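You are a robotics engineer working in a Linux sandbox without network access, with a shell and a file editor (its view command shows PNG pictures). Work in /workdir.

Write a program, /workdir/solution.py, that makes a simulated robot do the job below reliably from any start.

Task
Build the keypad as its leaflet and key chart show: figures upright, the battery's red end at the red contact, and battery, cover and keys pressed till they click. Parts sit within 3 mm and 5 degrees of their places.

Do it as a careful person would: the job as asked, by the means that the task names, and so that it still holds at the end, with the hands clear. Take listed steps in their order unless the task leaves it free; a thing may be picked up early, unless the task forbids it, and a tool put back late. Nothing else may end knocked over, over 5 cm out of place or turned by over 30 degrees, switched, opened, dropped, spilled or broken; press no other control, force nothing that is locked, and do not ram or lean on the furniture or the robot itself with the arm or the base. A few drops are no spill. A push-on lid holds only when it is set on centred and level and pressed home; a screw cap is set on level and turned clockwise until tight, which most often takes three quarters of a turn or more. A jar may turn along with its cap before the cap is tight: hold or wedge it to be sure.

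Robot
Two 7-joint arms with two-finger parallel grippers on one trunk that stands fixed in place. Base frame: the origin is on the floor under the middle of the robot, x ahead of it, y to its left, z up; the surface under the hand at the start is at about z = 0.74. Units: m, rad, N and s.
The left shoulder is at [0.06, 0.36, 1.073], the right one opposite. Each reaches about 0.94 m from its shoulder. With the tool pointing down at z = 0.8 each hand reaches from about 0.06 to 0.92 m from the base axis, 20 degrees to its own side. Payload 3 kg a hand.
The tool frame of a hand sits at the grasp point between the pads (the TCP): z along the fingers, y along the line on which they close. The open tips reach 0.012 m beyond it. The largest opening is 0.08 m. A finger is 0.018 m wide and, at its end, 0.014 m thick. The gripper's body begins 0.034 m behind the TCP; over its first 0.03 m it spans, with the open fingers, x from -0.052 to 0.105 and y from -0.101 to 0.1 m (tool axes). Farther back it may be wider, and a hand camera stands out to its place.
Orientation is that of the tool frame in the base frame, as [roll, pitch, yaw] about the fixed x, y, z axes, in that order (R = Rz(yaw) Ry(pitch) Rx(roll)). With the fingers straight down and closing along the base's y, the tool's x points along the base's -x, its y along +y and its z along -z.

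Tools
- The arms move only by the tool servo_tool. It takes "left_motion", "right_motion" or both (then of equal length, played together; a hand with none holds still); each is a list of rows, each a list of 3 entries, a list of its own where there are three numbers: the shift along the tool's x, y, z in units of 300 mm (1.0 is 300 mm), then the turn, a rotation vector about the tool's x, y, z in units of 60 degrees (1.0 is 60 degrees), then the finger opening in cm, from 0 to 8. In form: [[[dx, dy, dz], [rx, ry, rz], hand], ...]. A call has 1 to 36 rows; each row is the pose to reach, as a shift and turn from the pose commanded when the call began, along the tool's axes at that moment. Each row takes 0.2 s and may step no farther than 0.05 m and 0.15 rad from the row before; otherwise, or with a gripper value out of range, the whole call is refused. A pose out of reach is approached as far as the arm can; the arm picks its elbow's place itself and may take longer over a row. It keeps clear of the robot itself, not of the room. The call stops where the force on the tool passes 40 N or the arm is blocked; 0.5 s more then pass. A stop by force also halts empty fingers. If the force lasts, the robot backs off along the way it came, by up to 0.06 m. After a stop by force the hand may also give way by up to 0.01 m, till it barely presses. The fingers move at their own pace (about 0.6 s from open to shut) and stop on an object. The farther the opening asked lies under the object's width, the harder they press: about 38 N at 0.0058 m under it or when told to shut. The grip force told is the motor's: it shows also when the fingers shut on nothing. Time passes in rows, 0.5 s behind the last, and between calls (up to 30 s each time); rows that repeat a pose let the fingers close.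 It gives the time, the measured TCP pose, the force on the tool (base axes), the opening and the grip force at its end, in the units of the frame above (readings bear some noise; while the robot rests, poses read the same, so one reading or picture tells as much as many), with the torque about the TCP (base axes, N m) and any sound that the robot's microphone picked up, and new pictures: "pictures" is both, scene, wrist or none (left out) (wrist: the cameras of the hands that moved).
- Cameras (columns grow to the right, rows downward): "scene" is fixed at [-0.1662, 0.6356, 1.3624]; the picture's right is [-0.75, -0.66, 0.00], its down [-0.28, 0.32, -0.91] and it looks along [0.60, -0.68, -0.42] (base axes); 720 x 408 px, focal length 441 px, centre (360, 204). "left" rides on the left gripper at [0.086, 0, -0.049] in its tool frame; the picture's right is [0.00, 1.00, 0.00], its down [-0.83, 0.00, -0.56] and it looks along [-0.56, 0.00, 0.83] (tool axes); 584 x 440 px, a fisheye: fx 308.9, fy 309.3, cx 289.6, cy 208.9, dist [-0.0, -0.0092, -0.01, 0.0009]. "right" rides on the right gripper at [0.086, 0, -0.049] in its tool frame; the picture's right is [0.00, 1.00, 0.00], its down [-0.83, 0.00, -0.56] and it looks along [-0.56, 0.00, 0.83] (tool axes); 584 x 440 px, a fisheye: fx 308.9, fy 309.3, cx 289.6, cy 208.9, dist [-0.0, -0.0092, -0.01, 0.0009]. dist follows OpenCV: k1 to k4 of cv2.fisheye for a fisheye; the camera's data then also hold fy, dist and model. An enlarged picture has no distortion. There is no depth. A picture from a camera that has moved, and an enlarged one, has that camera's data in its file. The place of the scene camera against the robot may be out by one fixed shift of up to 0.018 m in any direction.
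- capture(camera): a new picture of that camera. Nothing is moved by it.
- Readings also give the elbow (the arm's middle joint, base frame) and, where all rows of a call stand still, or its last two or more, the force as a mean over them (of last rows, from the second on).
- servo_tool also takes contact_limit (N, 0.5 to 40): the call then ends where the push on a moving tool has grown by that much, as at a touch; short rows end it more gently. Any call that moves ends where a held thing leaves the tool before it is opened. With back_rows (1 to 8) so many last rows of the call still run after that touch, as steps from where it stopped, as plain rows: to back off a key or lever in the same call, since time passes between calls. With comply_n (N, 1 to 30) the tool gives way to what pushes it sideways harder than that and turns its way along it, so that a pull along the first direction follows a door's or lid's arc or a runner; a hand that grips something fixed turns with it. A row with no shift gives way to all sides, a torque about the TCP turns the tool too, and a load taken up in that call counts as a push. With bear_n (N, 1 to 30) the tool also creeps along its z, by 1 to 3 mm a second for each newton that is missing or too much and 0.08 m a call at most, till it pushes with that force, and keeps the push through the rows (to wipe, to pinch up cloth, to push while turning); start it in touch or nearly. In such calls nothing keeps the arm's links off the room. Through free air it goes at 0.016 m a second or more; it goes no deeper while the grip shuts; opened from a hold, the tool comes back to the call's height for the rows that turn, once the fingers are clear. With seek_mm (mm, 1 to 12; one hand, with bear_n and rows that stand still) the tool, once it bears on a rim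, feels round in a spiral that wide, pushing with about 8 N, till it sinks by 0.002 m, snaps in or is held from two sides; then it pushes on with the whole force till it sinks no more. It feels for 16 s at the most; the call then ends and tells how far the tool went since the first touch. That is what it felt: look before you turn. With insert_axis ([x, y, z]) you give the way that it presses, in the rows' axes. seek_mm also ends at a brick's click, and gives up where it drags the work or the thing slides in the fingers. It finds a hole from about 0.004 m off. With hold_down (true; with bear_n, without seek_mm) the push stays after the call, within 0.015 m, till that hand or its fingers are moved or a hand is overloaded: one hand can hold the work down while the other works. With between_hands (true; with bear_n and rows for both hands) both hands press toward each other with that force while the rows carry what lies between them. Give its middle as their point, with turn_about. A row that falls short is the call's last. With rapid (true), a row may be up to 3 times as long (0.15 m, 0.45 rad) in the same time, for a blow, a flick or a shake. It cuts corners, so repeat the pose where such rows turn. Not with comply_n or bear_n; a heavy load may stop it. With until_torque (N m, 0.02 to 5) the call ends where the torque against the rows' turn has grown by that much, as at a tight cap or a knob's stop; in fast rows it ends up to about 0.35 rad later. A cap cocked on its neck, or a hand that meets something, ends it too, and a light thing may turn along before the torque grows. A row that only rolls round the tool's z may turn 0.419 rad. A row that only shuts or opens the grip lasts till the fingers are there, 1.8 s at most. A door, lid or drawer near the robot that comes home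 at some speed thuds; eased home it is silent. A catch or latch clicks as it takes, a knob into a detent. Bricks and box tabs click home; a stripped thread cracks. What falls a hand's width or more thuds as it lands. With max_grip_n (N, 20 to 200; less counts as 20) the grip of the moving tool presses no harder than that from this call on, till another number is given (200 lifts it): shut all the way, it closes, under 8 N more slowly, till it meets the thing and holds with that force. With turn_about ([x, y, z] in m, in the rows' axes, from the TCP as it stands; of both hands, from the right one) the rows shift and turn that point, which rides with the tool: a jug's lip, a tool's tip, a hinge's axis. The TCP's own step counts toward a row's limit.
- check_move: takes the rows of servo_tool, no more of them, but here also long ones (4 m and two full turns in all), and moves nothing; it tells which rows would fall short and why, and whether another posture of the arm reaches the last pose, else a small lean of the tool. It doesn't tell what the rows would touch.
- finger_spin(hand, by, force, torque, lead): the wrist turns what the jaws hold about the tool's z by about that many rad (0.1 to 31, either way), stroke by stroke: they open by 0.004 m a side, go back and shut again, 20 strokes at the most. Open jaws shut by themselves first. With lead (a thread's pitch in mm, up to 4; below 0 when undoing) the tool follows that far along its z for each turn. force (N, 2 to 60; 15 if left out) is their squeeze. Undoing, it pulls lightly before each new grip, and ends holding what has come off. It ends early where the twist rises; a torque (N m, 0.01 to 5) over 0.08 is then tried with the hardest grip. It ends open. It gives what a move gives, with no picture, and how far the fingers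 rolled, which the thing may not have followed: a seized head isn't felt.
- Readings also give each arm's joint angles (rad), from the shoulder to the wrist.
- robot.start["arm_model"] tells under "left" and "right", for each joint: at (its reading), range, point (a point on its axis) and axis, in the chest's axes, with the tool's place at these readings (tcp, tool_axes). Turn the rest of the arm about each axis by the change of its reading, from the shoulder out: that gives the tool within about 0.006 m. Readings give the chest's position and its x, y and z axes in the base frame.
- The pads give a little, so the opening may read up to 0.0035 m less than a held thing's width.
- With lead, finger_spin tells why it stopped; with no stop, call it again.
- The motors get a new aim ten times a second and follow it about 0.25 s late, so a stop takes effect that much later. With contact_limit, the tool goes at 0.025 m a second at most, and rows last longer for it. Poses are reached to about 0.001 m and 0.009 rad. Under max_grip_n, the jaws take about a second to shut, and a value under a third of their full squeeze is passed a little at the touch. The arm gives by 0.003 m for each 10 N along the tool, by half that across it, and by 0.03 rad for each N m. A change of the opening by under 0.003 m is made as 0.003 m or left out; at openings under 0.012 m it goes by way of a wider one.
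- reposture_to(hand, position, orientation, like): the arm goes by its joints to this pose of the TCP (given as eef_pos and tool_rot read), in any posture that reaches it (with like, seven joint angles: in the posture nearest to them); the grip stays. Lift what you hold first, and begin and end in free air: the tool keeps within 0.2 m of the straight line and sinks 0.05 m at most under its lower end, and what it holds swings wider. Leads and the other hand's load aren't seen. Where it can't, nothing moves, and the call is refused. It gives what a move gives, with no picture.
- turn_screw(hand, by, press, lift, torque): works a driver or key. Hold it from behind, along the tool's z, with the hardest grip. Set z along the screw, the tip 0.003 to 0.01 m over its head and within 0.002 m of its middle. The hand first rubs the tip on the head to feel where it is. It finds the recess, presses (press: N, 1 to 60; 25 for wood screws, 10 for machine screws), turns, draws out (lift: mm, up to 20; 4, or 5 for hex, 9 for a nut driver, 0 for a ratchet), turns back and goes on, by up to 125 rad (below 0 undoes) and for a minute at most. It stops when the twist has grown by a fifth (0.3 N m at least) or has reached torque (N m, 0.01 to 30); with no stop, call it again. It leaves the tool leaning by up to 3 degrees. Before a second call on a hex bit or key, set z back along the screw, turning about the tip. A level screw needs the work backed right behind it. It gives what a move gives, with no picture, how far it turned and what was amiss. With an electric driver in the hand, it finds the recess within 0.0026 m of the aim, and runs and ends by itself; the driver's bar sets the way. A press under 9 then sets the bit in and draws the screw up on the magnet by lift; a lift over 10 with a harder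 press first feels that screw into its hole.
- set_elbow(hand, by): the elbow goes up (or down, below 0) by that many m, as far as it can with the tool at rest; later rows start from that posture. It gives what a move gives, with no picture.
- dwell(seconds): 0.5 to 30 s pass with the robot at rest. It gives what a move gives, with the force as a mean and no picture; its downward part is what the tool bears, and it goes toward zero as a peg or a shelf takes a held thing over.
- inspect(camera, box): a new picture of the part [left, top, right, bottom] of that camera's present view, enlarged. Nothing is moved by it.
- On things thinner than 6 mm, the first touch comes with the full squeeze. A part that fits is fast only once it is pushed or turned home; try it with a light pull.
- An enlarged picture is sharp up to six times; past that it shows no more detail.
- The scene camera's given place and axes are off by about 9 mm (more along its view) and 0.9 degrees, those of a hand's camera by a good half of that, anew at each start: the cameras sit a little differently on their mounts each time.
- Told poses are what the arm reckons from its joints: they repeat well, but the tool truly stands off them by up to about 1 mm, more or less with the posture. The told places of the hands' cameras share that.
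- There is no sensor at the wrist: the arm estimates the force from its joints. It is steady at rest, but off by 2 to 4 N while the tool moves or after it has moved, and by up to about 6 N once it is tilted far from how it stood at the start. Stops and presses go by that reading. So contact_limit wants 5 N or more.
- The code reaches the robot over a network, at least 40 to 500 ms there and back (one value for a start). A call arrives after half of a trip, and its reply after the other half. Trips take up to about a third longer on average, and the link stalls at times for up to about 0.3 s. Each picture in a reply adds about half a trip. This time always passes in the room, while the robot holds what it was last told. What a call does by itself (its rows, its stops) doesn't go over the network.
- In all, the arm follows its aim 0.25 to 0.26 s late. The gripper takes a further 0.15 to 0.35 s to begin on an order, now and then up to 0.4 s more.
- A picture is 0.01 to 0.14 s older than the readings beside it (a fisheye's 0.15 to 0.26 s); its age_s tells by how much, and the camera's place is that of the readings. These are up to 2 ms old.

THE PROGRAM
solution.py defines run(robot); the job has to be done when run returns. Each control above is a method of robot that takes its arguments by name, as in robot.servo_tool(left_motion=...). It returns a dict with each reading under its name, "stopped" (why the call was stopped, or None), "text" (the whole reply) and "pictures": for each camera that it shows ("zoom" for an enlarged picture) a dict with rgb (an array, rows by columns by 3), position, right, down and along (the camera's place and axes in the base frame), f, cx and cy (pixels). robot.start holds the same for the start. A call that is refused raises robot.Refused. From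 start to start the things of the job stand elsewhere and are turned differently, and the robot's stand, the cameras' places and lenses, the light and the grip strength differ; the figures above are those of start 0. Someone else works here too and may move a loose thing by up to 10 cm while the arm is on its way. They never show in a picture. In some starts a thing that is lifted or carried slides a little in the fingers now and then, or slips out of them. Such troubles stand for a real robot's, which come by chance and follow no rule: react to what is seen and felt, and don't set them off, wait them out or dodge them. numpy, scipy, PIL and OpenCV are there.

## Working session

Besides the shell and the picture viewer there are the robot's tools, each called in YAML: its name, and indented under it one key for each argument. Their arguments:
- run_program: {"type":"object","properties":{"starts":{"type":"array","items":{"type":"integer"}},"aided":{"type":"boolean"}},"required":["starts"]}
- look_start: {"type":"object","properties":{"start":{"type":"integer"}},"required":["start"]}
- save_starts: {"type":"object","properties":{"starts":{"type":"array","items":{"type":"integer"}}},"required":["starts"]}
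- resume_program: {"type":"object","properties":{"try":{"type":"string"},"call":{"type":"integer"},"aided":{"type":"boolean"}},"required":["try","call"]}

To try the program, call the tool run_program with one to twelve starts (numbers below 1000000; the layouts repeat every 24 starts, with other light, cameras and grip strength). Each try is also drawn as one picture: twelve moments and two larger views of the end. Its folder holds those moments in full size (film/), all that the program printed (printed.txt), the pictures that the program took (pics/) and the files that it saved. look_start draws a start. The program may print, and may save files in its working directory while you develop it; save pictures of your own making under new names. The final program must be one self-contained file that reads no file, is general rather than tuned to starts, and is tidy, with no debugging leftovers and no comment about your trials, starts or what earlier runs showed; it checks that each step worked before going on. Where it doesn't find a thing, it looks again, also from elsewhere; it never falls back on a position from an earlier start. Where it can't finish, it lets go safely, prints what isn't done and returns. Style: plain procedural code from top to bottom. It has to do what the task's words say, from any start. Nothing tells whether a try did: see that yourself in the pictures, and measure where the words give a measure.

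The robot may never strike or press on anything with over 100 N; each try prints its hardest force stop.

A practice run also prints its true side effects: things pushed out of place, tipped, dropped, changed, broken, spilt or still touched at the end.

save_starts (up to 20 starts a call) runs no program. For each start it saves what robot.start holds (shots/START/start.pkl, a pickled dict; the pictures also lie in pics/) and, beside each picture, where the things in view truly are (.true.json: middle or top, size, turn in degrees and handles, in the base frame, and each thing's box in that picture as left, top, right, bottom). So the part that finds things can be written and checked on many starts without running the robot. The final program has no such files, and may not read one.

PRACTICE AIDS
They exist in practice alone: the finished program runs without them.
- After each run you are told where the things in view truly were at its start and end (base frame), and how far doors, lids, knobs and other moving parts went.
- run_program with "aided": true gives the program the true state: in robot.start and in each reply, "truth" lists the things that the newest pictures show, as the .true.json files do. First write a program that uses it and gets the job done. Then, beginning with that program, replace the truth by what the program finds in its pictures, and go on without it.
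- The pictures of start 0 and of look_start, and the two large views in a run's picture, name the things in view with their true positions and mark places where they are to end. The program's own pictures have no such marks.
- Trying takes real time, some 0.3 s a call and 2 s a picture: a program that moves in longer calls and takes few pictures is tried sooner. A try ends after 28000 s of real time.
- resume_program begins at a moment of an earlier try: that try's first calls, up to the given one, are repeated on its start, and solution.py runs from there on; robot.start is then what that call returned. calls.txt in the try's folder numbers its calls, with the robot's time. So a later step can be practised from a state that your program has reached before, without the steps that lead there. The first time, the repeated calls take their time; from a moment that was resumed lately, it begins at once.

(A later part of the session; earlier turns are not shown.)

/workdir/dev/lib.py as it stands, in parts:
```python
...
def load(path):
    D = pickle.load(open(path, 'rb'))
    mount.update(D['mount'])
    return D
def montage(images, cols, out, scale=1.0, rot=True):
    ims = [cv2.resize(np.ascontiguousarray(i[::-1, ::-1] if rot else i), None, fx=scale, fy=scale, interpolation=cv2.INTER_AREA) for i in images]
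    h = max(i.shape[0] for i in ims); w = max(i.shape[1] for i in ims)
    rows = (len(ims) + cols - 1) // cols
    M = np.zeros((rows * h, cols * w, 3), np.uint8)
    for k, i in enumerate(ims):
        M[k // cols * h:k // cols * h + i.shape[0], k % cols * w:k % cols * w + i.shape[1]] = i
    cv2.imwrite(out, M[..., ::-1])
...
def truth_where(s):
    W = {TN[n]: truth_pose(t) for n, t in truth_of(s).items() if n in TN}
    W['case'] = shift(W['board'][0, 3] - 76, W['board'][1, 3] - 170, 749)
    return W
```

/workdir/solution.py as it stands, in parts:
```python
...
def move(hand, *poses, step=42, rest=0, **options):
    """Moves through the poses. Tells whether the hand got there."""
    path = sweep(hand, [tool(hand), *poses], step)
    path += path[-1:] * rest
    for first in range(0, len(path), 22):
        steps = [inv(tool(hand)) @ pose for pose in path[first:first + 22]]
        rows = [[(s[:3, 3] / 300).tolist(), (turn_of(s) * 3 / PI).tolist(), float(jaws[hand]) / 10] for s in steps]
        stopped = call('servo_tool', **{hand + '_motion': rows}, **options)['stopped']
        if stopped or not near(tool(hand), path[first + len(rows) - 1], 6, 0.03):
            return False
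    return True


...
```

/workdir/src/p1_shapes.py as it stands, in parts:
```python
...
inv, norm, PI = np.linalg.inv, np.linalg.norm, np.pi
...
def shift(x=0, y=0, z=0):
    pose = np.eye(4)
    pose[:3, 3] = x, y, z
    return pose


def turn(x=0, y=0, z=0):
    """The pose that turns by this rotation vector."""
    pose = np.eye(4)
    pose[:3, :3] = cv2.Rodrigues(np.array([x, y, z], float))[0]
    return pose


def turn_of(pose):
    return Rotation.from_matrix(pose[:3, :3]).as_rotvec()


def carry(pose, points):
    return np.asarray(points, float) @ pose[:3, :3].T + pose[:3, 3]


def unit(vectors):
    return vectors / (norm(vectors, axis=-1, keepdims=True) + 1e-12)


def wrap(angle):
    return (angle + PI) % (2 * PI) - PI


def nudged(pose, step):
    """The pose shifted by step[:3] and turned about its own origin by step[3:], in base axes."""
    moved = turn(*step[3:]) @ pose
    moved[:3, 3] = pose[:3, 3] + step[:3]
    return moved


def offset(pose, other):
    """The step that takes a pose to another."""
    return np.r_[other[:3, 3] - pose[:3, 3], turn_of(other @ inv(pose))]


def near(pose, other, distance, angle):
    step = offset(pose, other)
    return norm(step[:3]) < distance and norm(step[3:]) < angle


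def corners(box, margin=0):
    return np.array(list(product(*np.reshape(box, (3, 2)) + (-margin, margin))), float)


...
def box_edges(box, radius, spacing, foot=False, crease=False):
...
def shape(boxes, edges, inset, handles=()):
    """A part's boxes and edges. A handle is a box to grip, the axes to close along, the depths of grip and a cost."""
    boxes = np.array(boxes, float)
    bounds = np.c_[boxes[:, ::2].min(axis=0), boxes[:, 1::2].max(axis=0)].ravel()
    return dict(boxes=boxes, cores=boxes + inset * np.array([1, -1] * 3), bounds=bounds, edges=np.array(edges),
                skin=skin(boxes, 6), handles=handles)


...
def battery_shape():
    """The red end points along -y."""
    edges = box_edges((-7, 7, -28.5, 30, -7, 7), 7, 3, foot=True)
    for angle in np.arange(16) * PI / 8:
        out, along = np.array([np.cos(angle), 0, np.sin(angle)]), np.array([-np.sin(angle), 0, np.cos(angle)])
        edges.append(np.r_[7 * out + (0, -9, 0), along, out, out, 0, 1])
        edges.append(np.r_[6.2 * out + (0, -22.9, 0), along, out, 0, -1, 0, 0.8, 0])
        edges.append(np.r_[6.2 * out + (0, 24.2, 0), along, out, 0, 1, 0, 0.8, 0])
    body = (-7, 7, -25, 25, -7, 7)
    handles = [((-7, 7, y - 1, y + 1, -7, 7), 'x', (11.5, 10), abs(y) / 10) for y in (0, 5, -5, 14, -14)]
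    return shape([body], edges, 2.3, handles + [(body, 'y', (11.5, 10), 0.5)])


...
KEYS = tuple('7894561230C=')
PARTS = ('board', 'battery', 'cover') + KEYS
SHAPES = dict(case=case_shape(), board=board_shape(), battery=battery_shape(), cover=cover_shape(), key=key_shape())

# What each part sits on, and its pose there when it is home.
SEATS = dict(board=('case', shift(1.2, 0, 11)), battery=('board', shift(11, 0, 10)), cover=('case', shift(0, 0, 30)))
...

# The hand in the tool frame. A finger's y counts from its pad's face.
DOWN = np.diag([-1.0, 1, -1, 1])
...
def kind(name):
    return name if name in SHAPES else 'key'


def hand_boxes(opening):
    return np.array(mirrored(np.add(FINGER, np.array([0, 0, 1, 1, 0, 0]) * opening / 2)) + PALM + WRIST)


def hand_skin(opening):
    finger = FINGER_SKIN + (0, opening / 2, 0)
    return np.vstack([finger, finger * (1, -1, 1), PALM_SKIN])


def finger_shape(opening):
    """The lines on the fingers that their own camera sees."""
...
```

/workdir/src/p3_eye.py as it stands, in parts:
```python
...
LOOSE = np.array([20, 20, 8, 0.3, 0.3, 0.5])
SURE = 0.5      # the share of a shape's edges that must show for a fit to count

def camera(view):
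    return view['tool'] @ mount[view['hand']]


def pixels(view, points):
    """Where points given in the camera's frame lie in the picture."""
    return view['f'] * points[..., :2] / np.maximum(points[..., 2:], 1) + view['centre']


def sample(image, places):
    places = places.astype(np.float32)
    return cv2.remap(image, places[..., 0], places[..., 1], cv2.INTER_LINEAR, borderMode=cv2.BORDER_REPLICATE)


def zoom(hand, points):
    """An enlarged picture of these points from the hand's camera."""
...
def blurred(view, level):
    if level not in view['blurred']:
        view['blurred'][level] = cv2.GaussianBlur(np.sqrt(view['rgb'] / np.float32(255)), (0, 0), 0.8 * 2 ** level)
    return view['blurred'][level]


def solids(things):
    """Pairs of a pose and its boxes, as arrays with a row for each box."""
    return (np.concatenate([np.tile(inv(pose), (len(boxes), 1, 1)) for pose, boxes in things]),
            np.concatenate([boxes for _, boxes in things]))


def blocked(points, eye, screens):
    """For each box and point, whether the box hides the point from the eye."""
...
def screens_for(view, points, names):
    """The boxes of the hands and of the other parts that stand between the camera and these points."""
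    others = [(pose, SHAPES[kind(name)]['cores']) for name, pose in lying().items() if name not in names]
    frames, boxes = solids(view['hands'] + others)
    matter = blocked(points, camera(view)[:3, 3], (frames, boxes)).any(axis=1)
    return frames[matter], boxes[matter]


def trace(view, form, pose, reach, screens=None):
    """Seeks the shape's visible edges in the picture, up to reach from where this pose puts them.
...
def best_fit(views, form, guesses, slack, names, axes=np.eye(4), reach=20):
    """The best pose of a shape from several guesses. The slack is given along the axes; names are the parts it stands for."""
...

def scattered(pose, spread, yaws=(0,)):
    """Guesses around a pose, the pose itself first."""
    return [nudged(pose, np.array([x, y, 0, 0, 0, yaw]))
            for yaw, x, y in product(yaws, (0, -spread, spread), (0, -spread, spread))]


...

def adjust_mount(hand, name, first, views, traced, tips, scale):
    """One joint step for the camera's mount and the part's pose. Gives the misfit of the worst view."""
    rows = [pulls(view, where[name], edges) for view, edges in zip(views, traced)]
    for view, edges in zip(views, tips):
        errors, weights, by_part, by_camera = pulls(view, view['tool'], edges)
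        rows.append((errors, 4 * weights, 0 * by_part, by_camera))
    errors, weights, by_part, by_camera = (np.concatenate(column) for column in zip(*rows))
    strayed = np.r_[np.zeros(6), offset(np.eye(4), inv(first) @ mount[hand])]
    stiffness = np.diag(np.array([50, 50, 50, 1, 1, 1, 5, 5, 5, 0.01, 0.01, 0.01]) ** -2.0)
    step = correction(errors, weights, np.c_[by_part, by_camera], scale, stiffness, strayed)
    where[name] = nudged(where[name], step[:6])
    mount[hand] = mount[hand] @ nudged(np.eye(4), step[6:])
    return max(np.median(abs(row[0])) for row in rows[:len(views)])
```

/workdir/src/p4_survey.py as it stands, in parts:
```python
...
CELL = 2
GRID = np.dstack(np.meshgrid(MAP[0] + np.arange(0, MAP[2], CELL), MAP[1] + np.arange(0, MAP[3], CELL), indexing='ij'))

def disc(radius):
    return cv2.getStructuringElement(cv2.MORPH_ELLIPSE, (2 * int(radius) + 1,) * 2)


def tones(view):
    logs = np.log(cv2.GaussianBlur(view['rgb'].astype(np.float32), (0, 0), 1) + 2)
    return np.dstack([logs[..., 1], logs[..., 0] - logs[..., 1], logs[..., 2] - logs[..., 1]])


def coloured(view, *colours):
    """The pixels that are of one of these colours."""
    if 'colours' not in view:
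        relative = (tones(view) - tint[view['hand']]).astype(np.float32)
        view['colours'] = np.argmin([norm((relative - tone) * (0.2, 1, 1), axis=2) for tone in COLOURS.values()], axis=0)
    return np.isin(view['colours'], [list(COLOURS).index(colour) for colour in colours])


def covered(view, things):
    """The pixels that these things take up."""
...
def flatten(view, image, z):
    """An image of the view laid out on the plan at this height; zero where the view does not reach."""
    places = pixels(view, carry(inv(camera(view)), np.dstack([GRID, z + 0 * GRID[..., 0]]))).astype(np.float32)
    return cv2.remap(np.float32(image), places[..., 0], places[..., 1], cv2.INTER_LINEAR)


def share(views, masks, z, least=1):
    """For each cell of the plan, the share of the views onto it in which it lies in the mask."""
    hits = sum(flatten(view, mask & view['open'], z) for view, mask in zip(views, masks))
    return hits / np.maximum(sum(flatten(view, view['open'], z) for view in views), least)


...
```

```bash
cd /workdir; python3 - <<'EOF'
s=open('src/p1_shapes.py').read()
s=s.replace("""    edges = box_edges((-7, 7, -28.5, 30, -7, 7), 7, 3, foot=True)""","""    edges = box_edges((-6.9, 6.9, -28.5, 30, -6.9, 6.9), 6.9, 3, foot=True)""")
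s=s.replace("np.r_[7 * out + (0, -9, 0)","np.r_[6.9 * out + (0, -9, 0)").replace("6.2 * out + (0, -22.9, 0)","6.1 * out + (0, -22.7, 0)").replace("6.2 * out + (0, 24.2, 0)","6.1 * out + (0, 24.2, 0)")
s=s.replace("""PARTS = ('board', 'battery', 'cover') + KEYS
""","""PARTS = ('board', 'battery', 'cover') + KEYS
BIG = ('case', 'board', 'cover')
""")
s=s.replace("""# The hand in the tool frame.""","""# The keys' figures, each as 24 rows of 16 dots that lie 0.65 mm apart.
FIGURES = {
    '7': '0000000000001ff81ff800380030007000e000e001c001c0038003800380070007000700000000000000000000000000',
    '8': '00000000000007e00ff01c781c381c381c700fe007e01e701c383c381c381c381ff00fe0000000000000000000000000',
    '9': '00000000000007e00ff01e701c381c381c381c381e780ff807b8003800381e700ff007e00000000000003ffc3ffc0000',
    '4': '00000000000000f001f001f003f0077006700e701c70187038703ffc3ffc007000700070000000000000000000000000',
    '5': '0000000000001ff01ff01c001c001c001cc01ff01ff81c380038003808381c381ff00fe0018000000000000000000000',
    '6': '00000000000003e00ff00e701c301c001c001ff01ff01c381c381c381c381e380ff007e00000000000003ffc3ffc0000',
    '1': '00000000000001c007c00fc00dc001c001c001c001c001c001c001c001c001c01ffc1ffc000000000000000000000000',
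    '2': '00000000000007e00ff01e781c380038007800f001e003c007800f001e001c001ff81ff8000000000000000000000000',
    '3': '00000000000007e00ff01e781c380038007003e003e001f0003800381c381e780ff007e0000000000000000000000000',
    '0': '00000000000007e00ff00e701c381c381c381c381c381c381c381c381c380e700ff007e0000000000000000000000000',
    'C': '00000000000003e00ff81ffc3c1e380c700070007000700070007800380e3c1e1ffc0ff8008000000000000000000000',
    '=': '00000000000000000000000000003ff83ff800000000000000003ff83ff8000000000000000000000000000000000000',
}

# The hand in the tool frame.""")
s=s.replace("""def hand_boxes(opening):""","""def bottom(name, pose):
    return carry(pose, SHAPES[kind(name)]['skin'])[:, 2].min()


def hand_boxes(opening):""")
open('src/p1_shapes.py','w').write(s)
EOF
cat > src/p2_arm.py <<'EOF'


# ------------------------------------------------------------------------------ what is known now

HANDS = ('left', 'right')
SIDE = dict(left=1, right=-1)
OTHER = dict(left='right', right='left')
MAP = (300, -750, 1000, 1500)   # the plan of the bench: its corner (x, y) and its size
TALLEST = 55                    # no loose thing stands higher over the mat, so only lower moves need to feel their way

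link = {}       # the robot, its newest readings and the count of clicks heard
jaws = {}       # the opening that each hand was told
mount = {}      # each hand camera's pose in its tool frame
tint = {}       # the mat's colour as each hand camera shows it
bench = {}      # the mat's height and outline, and what stands on and around it
where = {}      # the pose of every part that lies somewhere
held = {}       # for a hand that carries a part: its name and the tool's pose in its frame
built = []      # the parts that are home


class Trouble(Exception):
    """A step did not go as planned."""


def call(control, **arguments):
    try:
        reply = getattr(link['robot'], control)(**arguments)
    except link['robot'].Refused as refusal:
        raise Trouble(f'{control} was refused: {refusal}') from refusal
    heard = [line for line in reply['text'].splitlines() if line.startswith('heard')]
    link['clicks'] += any('snap' in line or 'click' in line for line in heard)
    if 'left_eef_pos' in reply:
        link['readings'] = reply
    return reply


def tool(hand):
    pose = shift(*1000 * np.array(link['readings'][hand + '_eef_pos']))
    pose[:3, :3] = Rotation.from_euler('xyz', link['readings'][hand + '_tool_rot']).as_matrix()
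    return pose


def opening(hand):
    return 1000 * link['readings'][hand + '_opening']


def lying():
    """The poses of all parts, those in a hand included."""
    return {**where, **{name: tool(hand) @ inv(grip) for hand, (name, grip) in held.items()}}


def seat(name):
    base, pose = SEATS[name]
    return where[base] @ pose


def note_pose(name, pose):
    """Keeps a part's new pose; what is built moves as one."""
    if name in built:
        step = pose @ inv(where[name])
        where.update({member: step @ where[member] for member in built})
    where[name] = pose


# ----------------------------------------------------------------------------------- moving a hand

def posture(hand, pose):
    """The tool's yaw within the wrist's range, how far that is from mid-range, its lean, and the arm's stretch."""
    arm = pose[:3, 3] - link['chest'] - (60, 360 * SIDE[hand], 0)
    upright = pose @ DOWN
    middle = np.arctan2(arm[1], arm[0]) - SIDE[hand] * PI / 4
    twist = wrap(np.arctan2(upright[1, 0] - upright[0, 1], upright[0, 0] + upright[1, 1]) - middle)
    wrist = arm - 207 * pose[:3, 2]
    along = wrist @ pose[:3, 2]
    stretch = np.hypot(along, norm(wrist - along * pose[:3, 2]) - 88)
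    return middle + twist, twist, turn(z=-middle - twist) @ upright, stretch


def strain(hand, pose):
    """The cost of holding a pose; infinite where the arm cannot."""
    _, twist, _, stretch = posture(hand, pose)
    if stretch > 716 or abs(twist) > 2.8:
        return np.inf
    return max(0, stretch - 695) / 40 + max(0, abs(twist) - 2.2)


def sweep(hand, poses, step):
    """Poses along straight lines through the given ones, the wrist turning within its range."""
    path = []
    for start, end in zip(poses, poses[1:]):
        ends = []
        for pose in (start, end):
            yaw, _, lean, _ = posture(hand, pose)
            ends.append(np.r_[pose[:3, 3], turn_of(lean), yaw])
        change = ends[1] - ends[0]
        count = int(max(norm(change[:3]) / step, (norm(change[3:6]) + abs(change[6])) / 0.13)) + 1
        for k in range(1, count + 1):
            now = ends[0] + change * k / count
            path.append(shift(*now[:3]) @ turn(z=now[6]) @ turn(*now[3:6]) @ DOWN)
    return path


def move(hand, *poses, step=42, rest=0, **options):
    """Moves through the poses. Tells whether the hand got there."""
    path = sweep(hand, [tool(hand), *poses], step)
    path += path[-1:] * rest
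    for first in range(0, len(path), 30):
        steps = [inv(tool(hand)) @ pose for pose in path[first:first + 30]]
        steps = [s for k, s in enumerate(steps) if norm(turn_of(s)) < 3.2]
        rows = [[(s[:3, 3] / 300).tolist(), (turn_of(s) * 3 / PI).tolist(), float(jaws[hand]) / 10] for s in steps]
        stopped = call('servo_tool', **{hand + '_motion': rows}, **options)['stopped']
        if hand in held and opening(hand) < 5:
            raise Trouble(f'{held.pop(hand)[0]} slipped out of the {hand} hand')
        if stopped or not near(tool(hand), path[first + len(rows) - 1], 6, 0.03):
            return False
    return True


def feel(hand, pose, force=10, step=5):
    """A slow move that ends at a touch. Tells whether the hand got there untouched."""
    return move(hand, pose, step=step, contact_limit=force)


def settle(hand, pose):
    """Makes up for what a move has left over."""
    for _ in range(3):
        if not near(tool(hand), pose, 0.4, 0.008):
            move(hand, pose, step=8, rest=1)


def set_jaws(hand, width):
    jaws[hand] = width
    call('servo_tool', **{hand + '_motion': [[[0, 0, 0], [0, 0, 0], float(width) / 10]]}, max_grip_n=30)


def cells(points):
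    """The rows and columns of points in the plan of the bench."""
    index = np.clip(np.rint(points[..., :2] - MAP[:2]).astype(int), 0, np.array(MAP[2:]) - 1)
    return index[..., 0], index[..., 1]


def disc(radius):
    return cv2.getStructuringElement(cv2.MORPH_ELLIPSE, (2 * int(radius) + 1,) * 2)


def relief(margin, parts, hands=(), low=np.inf):
    """The heights of the bench with these parts and hands, widened by the margin. Beside the mat it may be as deep as low."""
    heights = np.full(MAP[2:], min(bench['level'], low), np.float32)
    things = [bench['mat']] + bench['rests'] + [(pose, SHAPES[kind(name)]['boxes']) for name, pose in parts.items()]
    things += [(tool(hand), hand_boxes(opening(hand))) for hand in hands]
    outlines = [carry(pose, corners(box)) for pose, boxes in things for box in boxes]
    for points in sorted(outlines, key=lambda points: points[:, 2].max()):
        cv2.fillConvexPoly(heights, cv2.convexHull(np.int32(np.c_[cells(points)[::-1]])), points[:, 2].max())
    return cv2.dilate(np.maximum(heights, bench['clutter']), disc(margin))


def airspace(hand, margin):
    """The heights above which this hand may move fast."""
    others = {name: pose for name, pose in lying().items() if hand not in held or name != held[hand][0]}
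    return np.maximum(relief(margin, others, [OTHER[hand]]), bench['level'] + TALLEST)


def headroom(pose, points, heights):
    """How far the points could sink from this pose before they touch."""
    points = carry(pose, points)
    return (points[:, 2] - heights[cells(points)]).min()


def bulk(hand):
    """Points all over the hand and its load, in the tool frame."""
    if hand not in held:
        return np.vstack([hand_skin(opening(hand)), hand_skin(jaws[hand])])
    name, grip = held[hand]
    return np.vstack([hand_skin(opening(hand)), carry(inv(grip), SHAPES[kind(name)]['skin'])])


def hover(hand, pose):
    """The pose raised into free air."""
    return shift(z=max(0, 10 - headroom(pose, bulk(hand), airspace(hand, 9)))) @ pose


def lift(hand):
    """Raises the hand straight up into free air."""
    goal = hover(hand, tool(hand))
    if not near(tool(hand), goal, 4, 1) and not move(hand, goal, step=12):
        raise Trouble(f'the {hand} hand could not rise')


def at_height(pose, z):
    return shift(z=max(0, z - pose[2, 3])) @ pose


def travel(hand, goal):
    """Goes to a pose by the lowest clear way: straight, or up, across and down, if need be by way of the bench's front."""
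    lift(hand)
    start, points, heights = tool(hand), bulk(hand), airspace(hand, 9)
    best, best_room = None, 0
    for detour, rise in product((False, True), (0, 10, 20, 40, 60, 90, 130, 180, 250)):
        level = min(start[2, 3], goal[2, 3]) + rise
        way = [at_height(start, level), at_height(goal, level)]
        if detour:
            way[1:1] = [nudged(end, np.r_[600 - end[0, 3], 150 * SIDE[hand] - end[1, 3], 0, 0, 0, 0]) for end in way]
        path = sweep(hand, way, 12)
        if max(posture(hand, pose)[3] for pose in path) > 720:
            continue
        room = min(headroom(pose, points, heights) for pose in way[:1] + path)
        if room > best_room:
            best, best_room = way, room
        if room > 5:
            break
    if best is None:
        raise Trouble(f'no clear way for the {hand} hand')
    if not move(hand, *best, goal, step=28 if hand in held else 42, rest=2):
        raise Trouble(f'the {hand} hand did not get where it was sent')


def park(hand):
    home = shift(430, 440 * SIDE[hand], 1060) @ DOWN
    if not near(tool(hand), home, 30, 4):
        travel(hand, home)
EOF
python3 - <<'EOF'
s=open('/workdir/src/p2_arm.py').read()
s=s.replace("""    for first in range(0, len(path), 30):
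        steps = [inv(tool(hand)) @ pose for pose in path[first:first + 30]]
        steps = [s for k, s in enumerate(steps) if norm(turn_of(s)) < 3.2]
""","""    for first in range(0, len(path), 22):
        steps = [inv(tool(hand)) @ pose for pose in path[first:first + 22]]
""")
open('/workdir/src/p2_arm.py','w').write(s)
s=open('/workdir/src/p3_eye.py').read()
a=s.index("def scattered(")
s=s[:a]+'''def scattered(pose, spread, yaws=(0,), rings=1):
    """Guesses around a pose, the pose itself first."""
    steps = spread * np.array(sorted(range(-rings, rings + 1), key=abs))
    return [nudged(pose, np.array([x, y, 0, 0, 0, yaw])) for yaw, x, y in product(yaws, steps, steps)]


def with_riders(name):
    """The shape of a part together with the small parts that are home on it, and the names of them all."""
    riders = [rider for rider in built if rider not in BIG and SEATS[rider][0] == name]
    form = dict(SHAPES[kind(name)])
    for rider in riders:
        place, other = SEATS[rider][1][:3, 3], SHAPES[kind(rider)]
        form['edges'] = np.vstack([form['edges'], other['edges'][::2] + np.r_[place, np.zeros(11)]])
        form['cores'] = np.vstack([form['cores'], other['cores'] + np.repeat(place, 2)])
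    return form, [name] + riders


def outline(name, margin=6):
    return carry(lying()[name], corners(SHAPES[kind(name)]['bounds'], margin))


def measure(view, name, slack, guesses=None):
    """Fits a lying part anew. Tells whether it was there."""
    form, names = with_riders(name)
    for starts, reach in (([where[name]], 10), (guesses or scattered(where[name], 3), 20))[bool(guesses):]:
        pose, score = best_fit([view], form, starts, slack, names, reach=reach)
        if score > 0.7:
            break
    if score > SURE[kind(name)]:
        note_pose(name, pose)
    return score > SURE[kind(name)]


def viewpoints(hands, target, distance, yaw, lean, names):
    """Hands and poses from which their cameras see the target, those nearest to this distance, yaw and lean first."""
    things = [(pose, SHAPES[kind(name)]['cores']) for name, pose in lying().items() if name not in names]
    screens = solids(things + [(tool(hand), hand_boxes(opening(hand))) for hand in held] + [bench['mat']])
    points, options = carry(shift(*target), corners((-9, 9, -9, 9, 2, 8))), []
    for hand in hands:
        wanted = posture(hand, tool(hand))[0] if yaw is None else yaw
        change = 0.4 * (tool(hand)[0, 3] < tool(OTHER[hand])[0, 3])
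        for swing, tip, back in product(np.arange(-12, 12) * PI / 12, (0, 0.2, -0.2, 0.4, -0.4), (1, 1.2, 1.45)):
            facing = turn(z=wanted + swing) @ turn(y=-lean - tip) @ DOWN
            pose = shift(*target - carry(facing @ mount[hand], back * distance * unit(np.array([0, -0.15, 1])))) @ facing
            cost = abs(swing) * (0.3 if yaw is None else 1) + 1.5 * (abs(tip) + back) + strain(hand, pose) + change
            if cost < np.inf and names:
                cost += 4 * blocked(points, (pose @ mount[hand])[:3, 3], screens).any(axis=0).mean()
            options.append((cost, hand, pose))
    return [(hand, pose) for cost, hand, pose in sorted(options, key=lambda option: option[0]) if cost < np.inf]


def look_from(hands, target, distance, yaw=None, lean=0, names=()):
    """Takes one of the hands to a viewpoint onto the named parts, with the other out of the way. Tells which hand."""
    heights = np.maximum(relief(20, lying(), held), bench['level'] + TALLEST)
    for hand, pose in viewpoints(hands, target, distance, yaw, lean, names):
        if headroom(pose, hand_skin(80), heights) > 10:
            if OTHER[hand] not in held:
                park(OTHER[hand])
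            travel(hand, pose)
            return hand
    raise Trouble('no place to look from')


def calibrate(hand, name):
    """Finds how the hand's camera really sits, from views all round a part and from the fingers in them."""
    form, first, views, traced = SHAPES[name], mount[hand], [], []
    fingers = corners((-9, 9, -45, 45, -5, 12))
    for yaw, lean, width in ((0, 0.2, 80), (0.8, -0.3, 30), (0, -0.35, 55), (-0.9, 0.15, 80), (-2, -0.1, 20)):
        jaws[hand] = width
        look_from([hand], where[name][:3, 3], 215, SIDE[hand] * yaw, lean)
        view = zoom(hand, np.vstack([outline(name, 0), carry(tool(hand), fingers)]))
        guesses = scattered(where[name], 5, (0,) if views else (0, PI), 2)
        pose, score = best_fit([view], form, guesses, LOOSE * (1, 1, 1, 0.1, 0.1, 1), [name], reach=16)
        if score < SURE[name]:
            raise Trouble(f'the {name} is not where it was seen')
        where[name] = where[name] if views else pose
        views.append(view)
        traced.append(trace(view, form, pose, 1, screens_for(view, carry(pose, form['skin']), [name])))
        for scale in (8, 4, 2, 1, 0.5, 0.3):
            adjust_mount(hand, name, first, views, traced, [], scale)
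    for reach in (2.5, 1.5, 1, 0.8):
        tips = [trace(view, finger_shape(view['opening']), view['tool'], reach) for view in views]
        for _ in range(3):
            misfit = adjust_mount(hand, name, first, views, traced, tips, reach / 3)
    if misfit > 0.5:
        mount[hand] = first
        raise Trouble(f'the views of the {name} do not agree')
    link['calibrated'].append(hand)


'''+s[s.index("def adjust_mount("):]
s=s.replace("SURE = 0.5      # the share of a shape's edges that must show for a fit to count","SURE = dict(case=0.45, board=0.45, battery=0.35, cover=0.45, key=0.5)   # the share of edges that a fit must find")
s=s.replace("np.array([50, 50, 50, 1, 1, 1, 5, 5, 5, 0.01, 0.01, 0.01])","np.array([50, 50, 50, 1, 1, 1, 2, 2, 2, 0.01, 0.01, 0.01])")
open('/workdir/src/p3_eye.py','w').write(s)

s=open('/workdir/src/p4_survey.py').read()
s=s.replace('''def disc(radius):
    return cv2.getStructuringElement(cv2.MORPH_ELLIPSE, (2 * int(radius) + 1,) * 2)


''','')
a=s.index("def share(")
s=s[:a]+'''def share(views, masks, z):
    """For each cell of the plan, the share of the views onto it in which it lies in the mask."""
    hits = sum(flatten(view, mask & view['open'], z) for view, mask in zip(views, masks))
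    return hits / np.maximum(sum(flatten(view, view['open'], z) for view in views), 2)


def leave_out(views, names):
    """Marks in each view what neither the hands nor these parts take up."""
    for view in views:
        view['open'] = ~covered(view, view['hands'] + [(where[name], SHAPES[kind(name)]['boxes']) for name in names])


def survey(swing):
    """Wide views of the bench from both hands."""
    views = []
    for hand in HANDS:
        jaws[hand], target = 80, np.array([740, 200 * SIDE[hand], bench['level']])
        for yaw in (1.3, 0, -1.5, -2.8):
            look_from([hand], target, 420, (yaw + swing) * SIDE[hand])
            views.append(zoom(hand, carry(shift(*target), corners((-400, 400, -400, 400, 0, 0)))))
        if hand not in tint:
            learn_camera(hand, views[-4:])
    return views


def learn_camera(hand, views):
    """A first measure of the camera's mount, from the fingers, and the mat's colour as this camera shows it."""
    guesses = [shift(*step) for step in product((0, -5, 5, -10, 10, -15, 15), repeat=3)]
    still = [dict(view, tool=np.eye(4), hands=[(shift(z=-500), np.zeros((1, 6)))]) for view in views]
    pose, _ = best_fit(still, finger_shape(views[0]['opening']), guesses, np.repeat([20, 0.002], 3), list(where))
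    mount[hand] = inv(pose) @ mount[hand]
    middle = (abs(GRID - (720, 0)) < (150, 250)).all(axis=2)
    samples = np.vstack([flatten(view, tones(view), bench['level'])[middle] for view in views])
    samples = samples[samples[:, 0] > 2]
    tone = np.median(samples[samples[:, 1] < np.median(samples[:, 1])], axis=0)
    for _ in range(3):
        tone = np.median(samples[norm((samples - tone)[:, 1:], axis=1) < 0.08], axis=0)
    tint[hand] = tone


def rough_pose(views, name):
    """Where a big part is, as the best rectangle of its colours. Its ends may be mixed up."""
    colours, rest, face = dict(case=(['cream', 'white'], 0, 22), board=(['board'], 10, 2), cover=(['slate'], 0, 9))[name]
    if name in built[1:]:
        colours, rest = colours + ['cream', 'white', 'pink', 'mint'], SEATS[name][1][2, 3]
    plan = share(views, [coloured(view, *colours) for view in views], bench['level'] + rest + face)
    plan = cv2.resize(plan, None, fx=0.5, fy=0.5, interpolation=cv2.INTER_AREA)
    around, yaws, scores = 2 * CELL * np.dstack(np.mgrid[-30:31, -30:31]), np.arange(-18, 18) * PI / 36, []
    for yaw in yaws:
        outside = (abs(around @ turn(z=yaw)[:2, :2]) - SHAPES[name]['bounds'][1:4:2]).max(axis=2)
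        inner, rim = outside < 0, (outside > 4) & (outside < 20)
        scores.append(cv2.filter2D(plan, -1, inner / inner.sum() - rim / rim.sum()))
    k, i, j = np.unravel_index(np.argmax(scores), np.shape(scores))
    return shift(*GRID[2 * i, 2 * j] + 1, bench['level'] + rest) @ turn(z=yaws[k])


def map_bench(views):
    """Outlines the mat, and gives heights to all else that is not a known part: wide things are taken to be tall."""
    level = bench['level']
    leave_out(views, where)
    labels, _ = ndimage.label(share(views, [coloured(view, 'mat') for view in views], level) > 0.6)
    sizes = np.bincount(labels.ravel())
    middle, size, angle = cv2.minAreaRect(np.float32(GRID[(labels > 0) & (sizes[labels] > 1000)]))
    pose = shift(*middle, level) @ turn(z=np.radians(angle))
    bench['mat'] = pose, np.array([[-size[0] / 2, size[0] / 2, -size[1] / 2, size[1] / 2, -1, 0]])
    on_mat = (abs((GRID - middle) @ pose[:2, :2]) < np.array(size) / 2).all(axis=2)
    things = np.where(on_mat, share(views, [~coloured(view, 'mat') for view in views], level) > 0.65,
                      share(views, [~coloured(view, 'cream', 'mat') for view in views], level - 5) > 0.45)
    things = np.uint8(things & (GRID[..., 0] > GRID[on_mat][:, 0].min()))
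    wide = cv2.morphologyEx(things, cv2.MORPH_OPEN, disc(22 / CELL))
    heights = np.select([wide > 0, (cv2.dilate(wide, disc(25 / CELL)) > 0) & ~on_mat,
                         cv2.morphologyEx(things, cv2.MORPH_OPEN, np.ones((2, 2))) > 0],
                        [np.minimum(45 + 1.5 * CELL * ndimage.distance_transform_edt(wide), 300), 42, 5], -level)
    bench['clutter'] = np.kron(level + heights, np.ones((CELL, CELL))).astype(np.float32)


def peaks(plan, least):
    """The places of a plan's peaks, the highest first."""
    plan = cv2.GaussianBlur(plan * (bench['clutter'][::CELL, ::CELL] < bench['level'] + 44), (0, 0), 5 / CELL)
    places = []
    while plan.max() > least:
        places.append(GRID[np.unravel_index(plan.argmax(), plan.shape)])
        plan[norm(GRID - places[-1], axis=2) < 15] = 0
    return places


def find_spots(views):
    """Where keys may lie, by their colours on the mat and by their shading beside it, and where the battery's red end may."""
    leave_out(views, [name for name in where if name in built or name in BIG])
    pose, box = bench['mat']
    masks = []
    for view in views:
        shade = np.uint8(40 * tones(view)[..., 0])
        marked = cv2.morphologyEx(np.uint8(cv2.absdiff(shade, cv2.medianBlur(shade, 31)) > 3), cv2.MORPH_CLOSE, disc(5)) > 0
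        over_mat = covered(view, [(pose, box + (12, -12, 12, -12, 0, 0))])
        masks.append(coloured(view, 'pink', 'mint') | coloured(view, 'cream', 'white') & (marked | over_mat))
    return (peaks(share(views, masks, bench['level'] + 8), 0.45),
            peaks(share(views, [coloured(view, 'red') for view in views], bench['level'] + 6), 0.12))


def read_figure(views, pose):
    """The figure on a key, the key's pose by it, and how well it matches."""
    x, y = 0.65 * np.mgrid[11.5:-12:-1, 11.5:-12:-1]
    best = (0, None, pose)
    for view, flip in product(views, [np.eye(4), turn(x=PI), turn(y=PI), turn(z=PI)]):
        if unit(carry(inv(pose @ flip), camera(view)[:3, 3]))[2] < 0.3:
            continue
        places = pixels(view, carry(inv(camera(view)) @ pose @ flip, np.dstack([x, y, 7.37 + 0 * x])))
        face = sample(blurred(view, 1), places).mean(axis=2)
        ink = cv2.GaussianBlur(cv2.morphologyEx(face, cv2.MORPH_BLACKHAT, disc(3)), (0, 0), 0.6)
        for name, dots in FIGURES.items():
            figure = np.unpackbits(np.frombuffer(bytes.fromhex(dots), np.uint8)).reshape(24, 16)
            figure = cv2.GaussianBlur(np.pad(np.float32(figure), ((0, 0), (4, 4))), (0, 0), 0.7)
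            match = unit(ink.ravel() - ink.mean()) @ unit(figure.ravel() - figure.mean())
            best = max(best, (match, name, pose @ flip), key=lambda option: option[0])
    return best[1:] if best[0] > 0.78 else (None, pose)


def close_view(spot, size, yaw, hands=HANDS):
    hand = look_from(hands, spot, 165, yaw, names=['?'])
    return zoom(hand, carry(shift(*spot), corners((-size, size, -size, size, 0, 0))))


def examine_key(spot):
    """Measures and reads a key near a spot: in one view if it stands upright on the mat, else from all round."""
    form, yaws = SHAPES['key'], np.arange(8) * PI / 8
    views = [close_view(spot, 28, None)]
    pose, score = best_fit(views, form, scattered(shift(*spot), 4, yaws), LOOSE, ['?'])
    name, pose = read_figure(views, pose)
    if name and score > 0.7 and pose[2, 2] > 0.995 and abs(pose[2, 3] - 7.4 - bench['level']) < 2:
        return name, pose
    sides = [np.eye(4), turn(x=PI / 2), turn(y=PI / 2)]
    guesses = [guess for side in sides for guess in scattered(shift(*spot) @ side, 6, yaws, 2)]
    pose, score = best_fit(views, form, guesses, LOOSE, ['?'])
    if score < 0.4:
        return None, None
    eye, yaw = camera(views[0])[:3, 3], posture(views[0]['hand'], views[0]['tool'])[0]
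    places = [eye + (pose[:3, 3] - eye) * (z - eye[2]) / (pose[2, 3] - eye[2]) for z in spot[2] + np.array([-7, -2, 3])]
    attitudes = [turn(z=yaw) @ side for side in sides for yaw in yaws]
    attitudes += [turn(*vector) for vector in Rotation.random(120, random_state=0).as_rotvec()]
    for swing in (2.1, -2.1, 1, -1, 3.1):
        views.append(close_view(pose[:3, 3], 28, yaw + swing, [views[0]['hand']]))
        if len(views) > 2:
            guesses = [shift(*place) @ attitude for place in places for attitude in attitudes] if len(views) < 4 else [pose]
            pose, score = best_fit(views, form, guesses, LOOSE, ['?'])
            name, pose = read_figure(views, pose)
            if name or score < 0.4:
                break
    if not name and pose[2, 2] > 0:
        pose = pose @ turn(x=PI)
    return (name, pose) if score > SURE['key'] else (None, None)


def levelled(pose):
    """The battery's pose, rolled so that its x is level."""
    across = unit(np.cross(pose[:3, 1], (0, 0, 1)))
    return np.vstack([np.c_[across, pose[:3, 1], np.cross(across, pose[:3, 1]), pose[:3, 3]], (0, 0, 0, 1)])


def red_end_shows(views, pose):
    """Whether the battery is red at the end where this pose has it red, and not at the other."""
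    ends = np.dstack(np.broadcast_arrays(0, np.array([[-20, -16, -12], [12, 16, 20]]), 0))
    red = sum(sample(np.float32(coloured(view, 'red')), pixels(view, carry(inv(camera(view)) @ pose, ends))).mean(axis=1)
              for view in views)
    return red[0] - red[1] > 0.3


def examine_battery(spot):
    """Measures the battery from two sides of its red end."""
    views = [close_view(spot, 55, None)]
    views.append(close_view(spot, 55, posture(views[0]['hand'], views[0]['tool'])[0] + 1.4, [views[0]['hand']]))
    guesses = [shift(*spot) @ turn(z=yaw) @ shift(z=z) @ turn(x=tilt) @ shift(y=16)
               for yaw in np.arange(32) * PI / 16 for z, tilt in ((0, 0), (-8, 0), (-8, 0.2), (3, -0.2))]
    pose, score = best_fit(views, SHAPES['battery'], guesses, LOOSE, ['battery'])
    return levelled(pose) if score > SURE['battery'] and red_end_shows(views, pose) else None


def locate_big(name):
    """Measures a big part from close by, whichever way round it lies."""
    hand = look_from(HANDS, where[name][:3, 3], 240, 0, names=list(where))
    if not measure(zoom(hand, outline(name, 15)), name, LOOSE, scattered(where[name], 5, (0, PI), 2)):
        raise Trouble(f'the {name} is not to be seen')


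def take_stock():
    """Looks over the whole bench and brings all poses up to date."""
    link['surveys'] += 1
    views = survey(0.35 * ((link['surveys'] % 3) - 1))
    big = [name for name in built if name in BIG][-1:] + [name for name in BIG if name not in built]
    for k, name in enumerate(big):
        leave_out(views, big[:k])
        pose = rough_pose(views, name)
        if name not in where or not any(near(where[name], pose @ turn(z=yaw), 12, 0.15) for yaw in (0, PI)):
            note_pose(name, pose)
    map_bench(views)
    for hand in HANDS:
        if hand not in link['calibrated']:
            calibrate(hand, max(big[1:], key=lambda name: SIDE[hand] * where[name][1, 3]))
    for name in big:
        locate_big(name)
    bench['level'] = where['case'][2, 3]
    if 'board' in big[1:] and not bench['rests']:
        bench['rests'] = [(where['board'], np.array([(-75, 75, -44, 44, -1, 0)]))]
    map_bench(views)
    keys, reds = find_spots(views)
    for name in [name for name in where if name not in built and name not in BIG]:
        mark, spots = carry(where[name], (0, -16 * (name == 'battery'), 0))[:2], reds if name == 'battery' else keys
        if not any(norm(spot - mark) < 6 for spot in spots):
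            del where[name]
    for spot in reds[:4]:
        if 'battery' not in where and (pose := examine_battery(np.r_[spot, bench['level'] + 7])) is not None:
            where['battery'] = pose
    for spot in keys[:24]:
        known = [pose[:2, 3] for name, pose in where.items() if kind(name) == 'key']
        if len(known) < len(KEYS) and all(norm(spot - place) > 14 for place in known):
            name, pose = examine_key(np.r_[spot, bench['level'] + 7.4])
            if pose is not None and all(norm(pose[:2, 3] - place) > 10 for place in known):
                where[name if name and name not in built else f'unread key at {spot}'] = pose
    map_bench(views)
'''
open('/workdir/src/p4_survey.py','w').write(s)
EOF
cat > dev/t7.py <<'EOF'
exec(open('/workdir/dev/lib.py').read())
np.set_printoptions(precision=2, suppress=True, linewidth=200)
lying = lambda: where
ims = []
for s in (1, 4, 15, 20, 21, 9):
    bench.update(level=749, rests=[]); where.clear(); built[:] = ['case']
    D = load(f'/workdir/runs/016_start{s}/views.pkl'); W = truth_where(s); views = D['views'][:8]
    t0 = time.time()
    for hand in HANDS: learn_camera(hand, [v for v in views if v['hand'] == hand])
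    if s != 9: mount.update(D['mount'])
    for k, name in enumerate(BIG):
        leave_out(views, BIG[:k]); p = rough_pose(views, name); where[name] = W[name]
        print(name, (p[:2, 3] - W[name][:2, 3]), end=' ')
    map_bench(views); t1 = time.time()
    keys, reds = find_spots(views)
    print('\n', s, 'mat', bench['mat'][0][:2, 3] - W['case'][:2, 3], bench['mat'][1], len(keys), len(reds), t1 - t0, time.time() - t1)
    print('   key errs', np.array([min(norm(k - W[n][:2, 3]) for k in keys) for n in KEYS]), 'ranks', [int(np.argmin([norm(k - W[n][:2, 3]) for k in keys])) for n in KEYS], 'red', [round(norm(r - carry(W['battery'], (0, -16, 0))[:2]), 1) for r in reds])
    where.update(W); map_bench(views)
    H = relief(0, where, low=740)
    im = cv2.applyColorMap(np.uint8(np.clip(np.sqrt(np.maximum(H - 740, 0)) * 15, 0, 255)), cv2.COLORMAP_TURBO)[..., ::-1].copy()
    for k in keys: cv2.circle(im, (int(k[1] - MAP[1]), int(k[0] - MAP[0])), 16, (255, 255, 255), 2)
    for k in reds: cv2.circle(im, (int(k[1] - MAP[1]), int(k[0] - MAP[0])), 16, (255, 0, 0), 2)
    ims.append(im[100:850])
    for v in D['views']:
        n = v.get('name')
        if n in KEYS and not (s == 9 and v['hand'] == 'left') and D['truth'][n]['tilt'] < 5:
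            pose, sc = best_fit([v], SHAPES['key'], scattered(shift(*W[n][:3, 3] + (2, -2, 0)), 4, np.arange(8) * PI / 8), LOOSE, [n])
            name, pose = read_figure([v], pose)
            if name != n or not near(pose, W[n], 2.5, 0.1) or sc < 0.75: print('   BAD', n, name, sc, offset(W[n], pose))
montage(ims, 2, '/workdir/dev/m.png', 0.6)
EOF
python3 dev/t7.py
```

```text
case [ 3. -4.] board [-1. -6.] cover [-3. -3.] 
 1 mat [24. -1.] [[-222.  222. -320.  320.   -1.    0.]] 625 17 9.979613542556763 6.199077844619751
   key errs [1.41 1.   1.41 1.41 1.41 1.   1.   1.   1.41 1.41 1.   3.16] ranks [34, 31, 44, 40, 38, 30, 41, 36, 24, 45, 26, 160] red [np.float64(1187.8), np.float64(1183.9), np.float64(1168.0), np.float64(1155.1), np.float64(1156.3), np.float64(1173.3), np.float64(2.7), np.float64(1156.0), np.float64(1173.6), np.float64(1176.7), np.float64(1141.4), np.float64(1142.6), np.float64(1153.8), np.float64(1170.6), np.float64(1162.2), np.float64(1184.5), np.float64(1189.6)]
   BAD 6 6 0.8244920992445071 [-2.93 -1.5  -5.39 -0.16  0.16  0.01]
case [ 1. -2.] board [-3.  0.] cover [-2.  0.] 
 4 mat [45.  1.] [[-243.  243. -320.  320.   -1.    0.]] 937 1 9.464524984359741 8.206425905227661
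   key errs [2.24 1.   1.   1.   1.41 1.   1.41 1.   1.   1.   1.   2.  ] ranks [129, 114, 130, 99, 91, 107, 122, 110, 104, 106, 79, 145] red [np.float64(4.1)]
case [ 1. -4.] board [-3. -2.] cover [-2. -2.] 
 15 mat [34. -0.] [[-234.  234. -319.  319.   -1.    0.]] 512 15 9.2687349319458 5.094541311264038
   key errs [1.41 1.   1.41 2.   4.   1.   1.   1.41 1.   1.   0.   3.16] ranks [33, 28, 27, 36, 132, 37, 34, 19, 35, 25, 18, 61] red [np.float64(1.0), np.float64(1017.2), np.float64(1016.5), np.float64(1003.5), np.float64(1018.1), np.float64(1019.8), np.float64(1002.7), np.float64(1016.1), np.float64(1002.2), np.float64(989.2), np.float64(1004.5), np.float64(1021.3), np.float64(1003.8), np.float64(1105.6), np.float64(990.2)]
   BAD = None 0.9384337177482434 [-0.19 -0.59 -0.16 -0.    0.    3.14]
case [1. 4.] board [-3.  2.] cover [0. 0.] 
 20 mat [59.  0.] [[-319.  319. -257.  257.   -1.    0.]] 806 1 9.43208646774292 7.27526330947876
   key errs [0.   1.41 1.41 1.   0.   1.41 1.   1.   2.24 2.   2.24 2.24] ranks [74, 75, 79, 70, 55, 64, 53, 68, 65, 77, 50, 54] red [np.float64(0.6)]
case [ 1. -2.] board [-3.  0.] cover [-2.  0.] 
 21 mat [49.  0.] [[-319.  319. -247.  247.   -1.    0.]] 768 2 9.909640073776245 7.4208338260650635
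   key errs [1.   1.   3.16 1.   2.   1.41 1.   1.   1.41 1.   1.41 1.  ] ranks [62, 69, 65, 79, 80, 75, 35, 70, 73, 72, 57, 51] red [np.float64(0.5), np.float64(14.7)]
case [ 1. -4.] board [-3. -2.] cover [1. 1.] 
 9 mat [28.  0.] [[-319.  319. -226.  226.   -1.    0.]] 588 16 10.268818616867065 6.406914472579956
   key errs [1.41 1.41 1.41 1.   0.   2.24 1.41 1.41 1.41 0.   1.41 0.  ] ranks [16, 25, 30, 23, 28, 32, 17, 22, 12, 27, 9, 8] red [np.float64(1009.3), np.float64(1005.0), np.float64(977.2), np.float64(984.2), np.float64(970.3), np.float64(991.1), np.float64(1.2), np.float64(993.4), np.float64(968.1), np.float64(971.6), np.float64(961.1), np.float64(954.3), np.float64(977.2), np.float64(975.3), np.float64(1170.9), np.float64(1000.1)]
```

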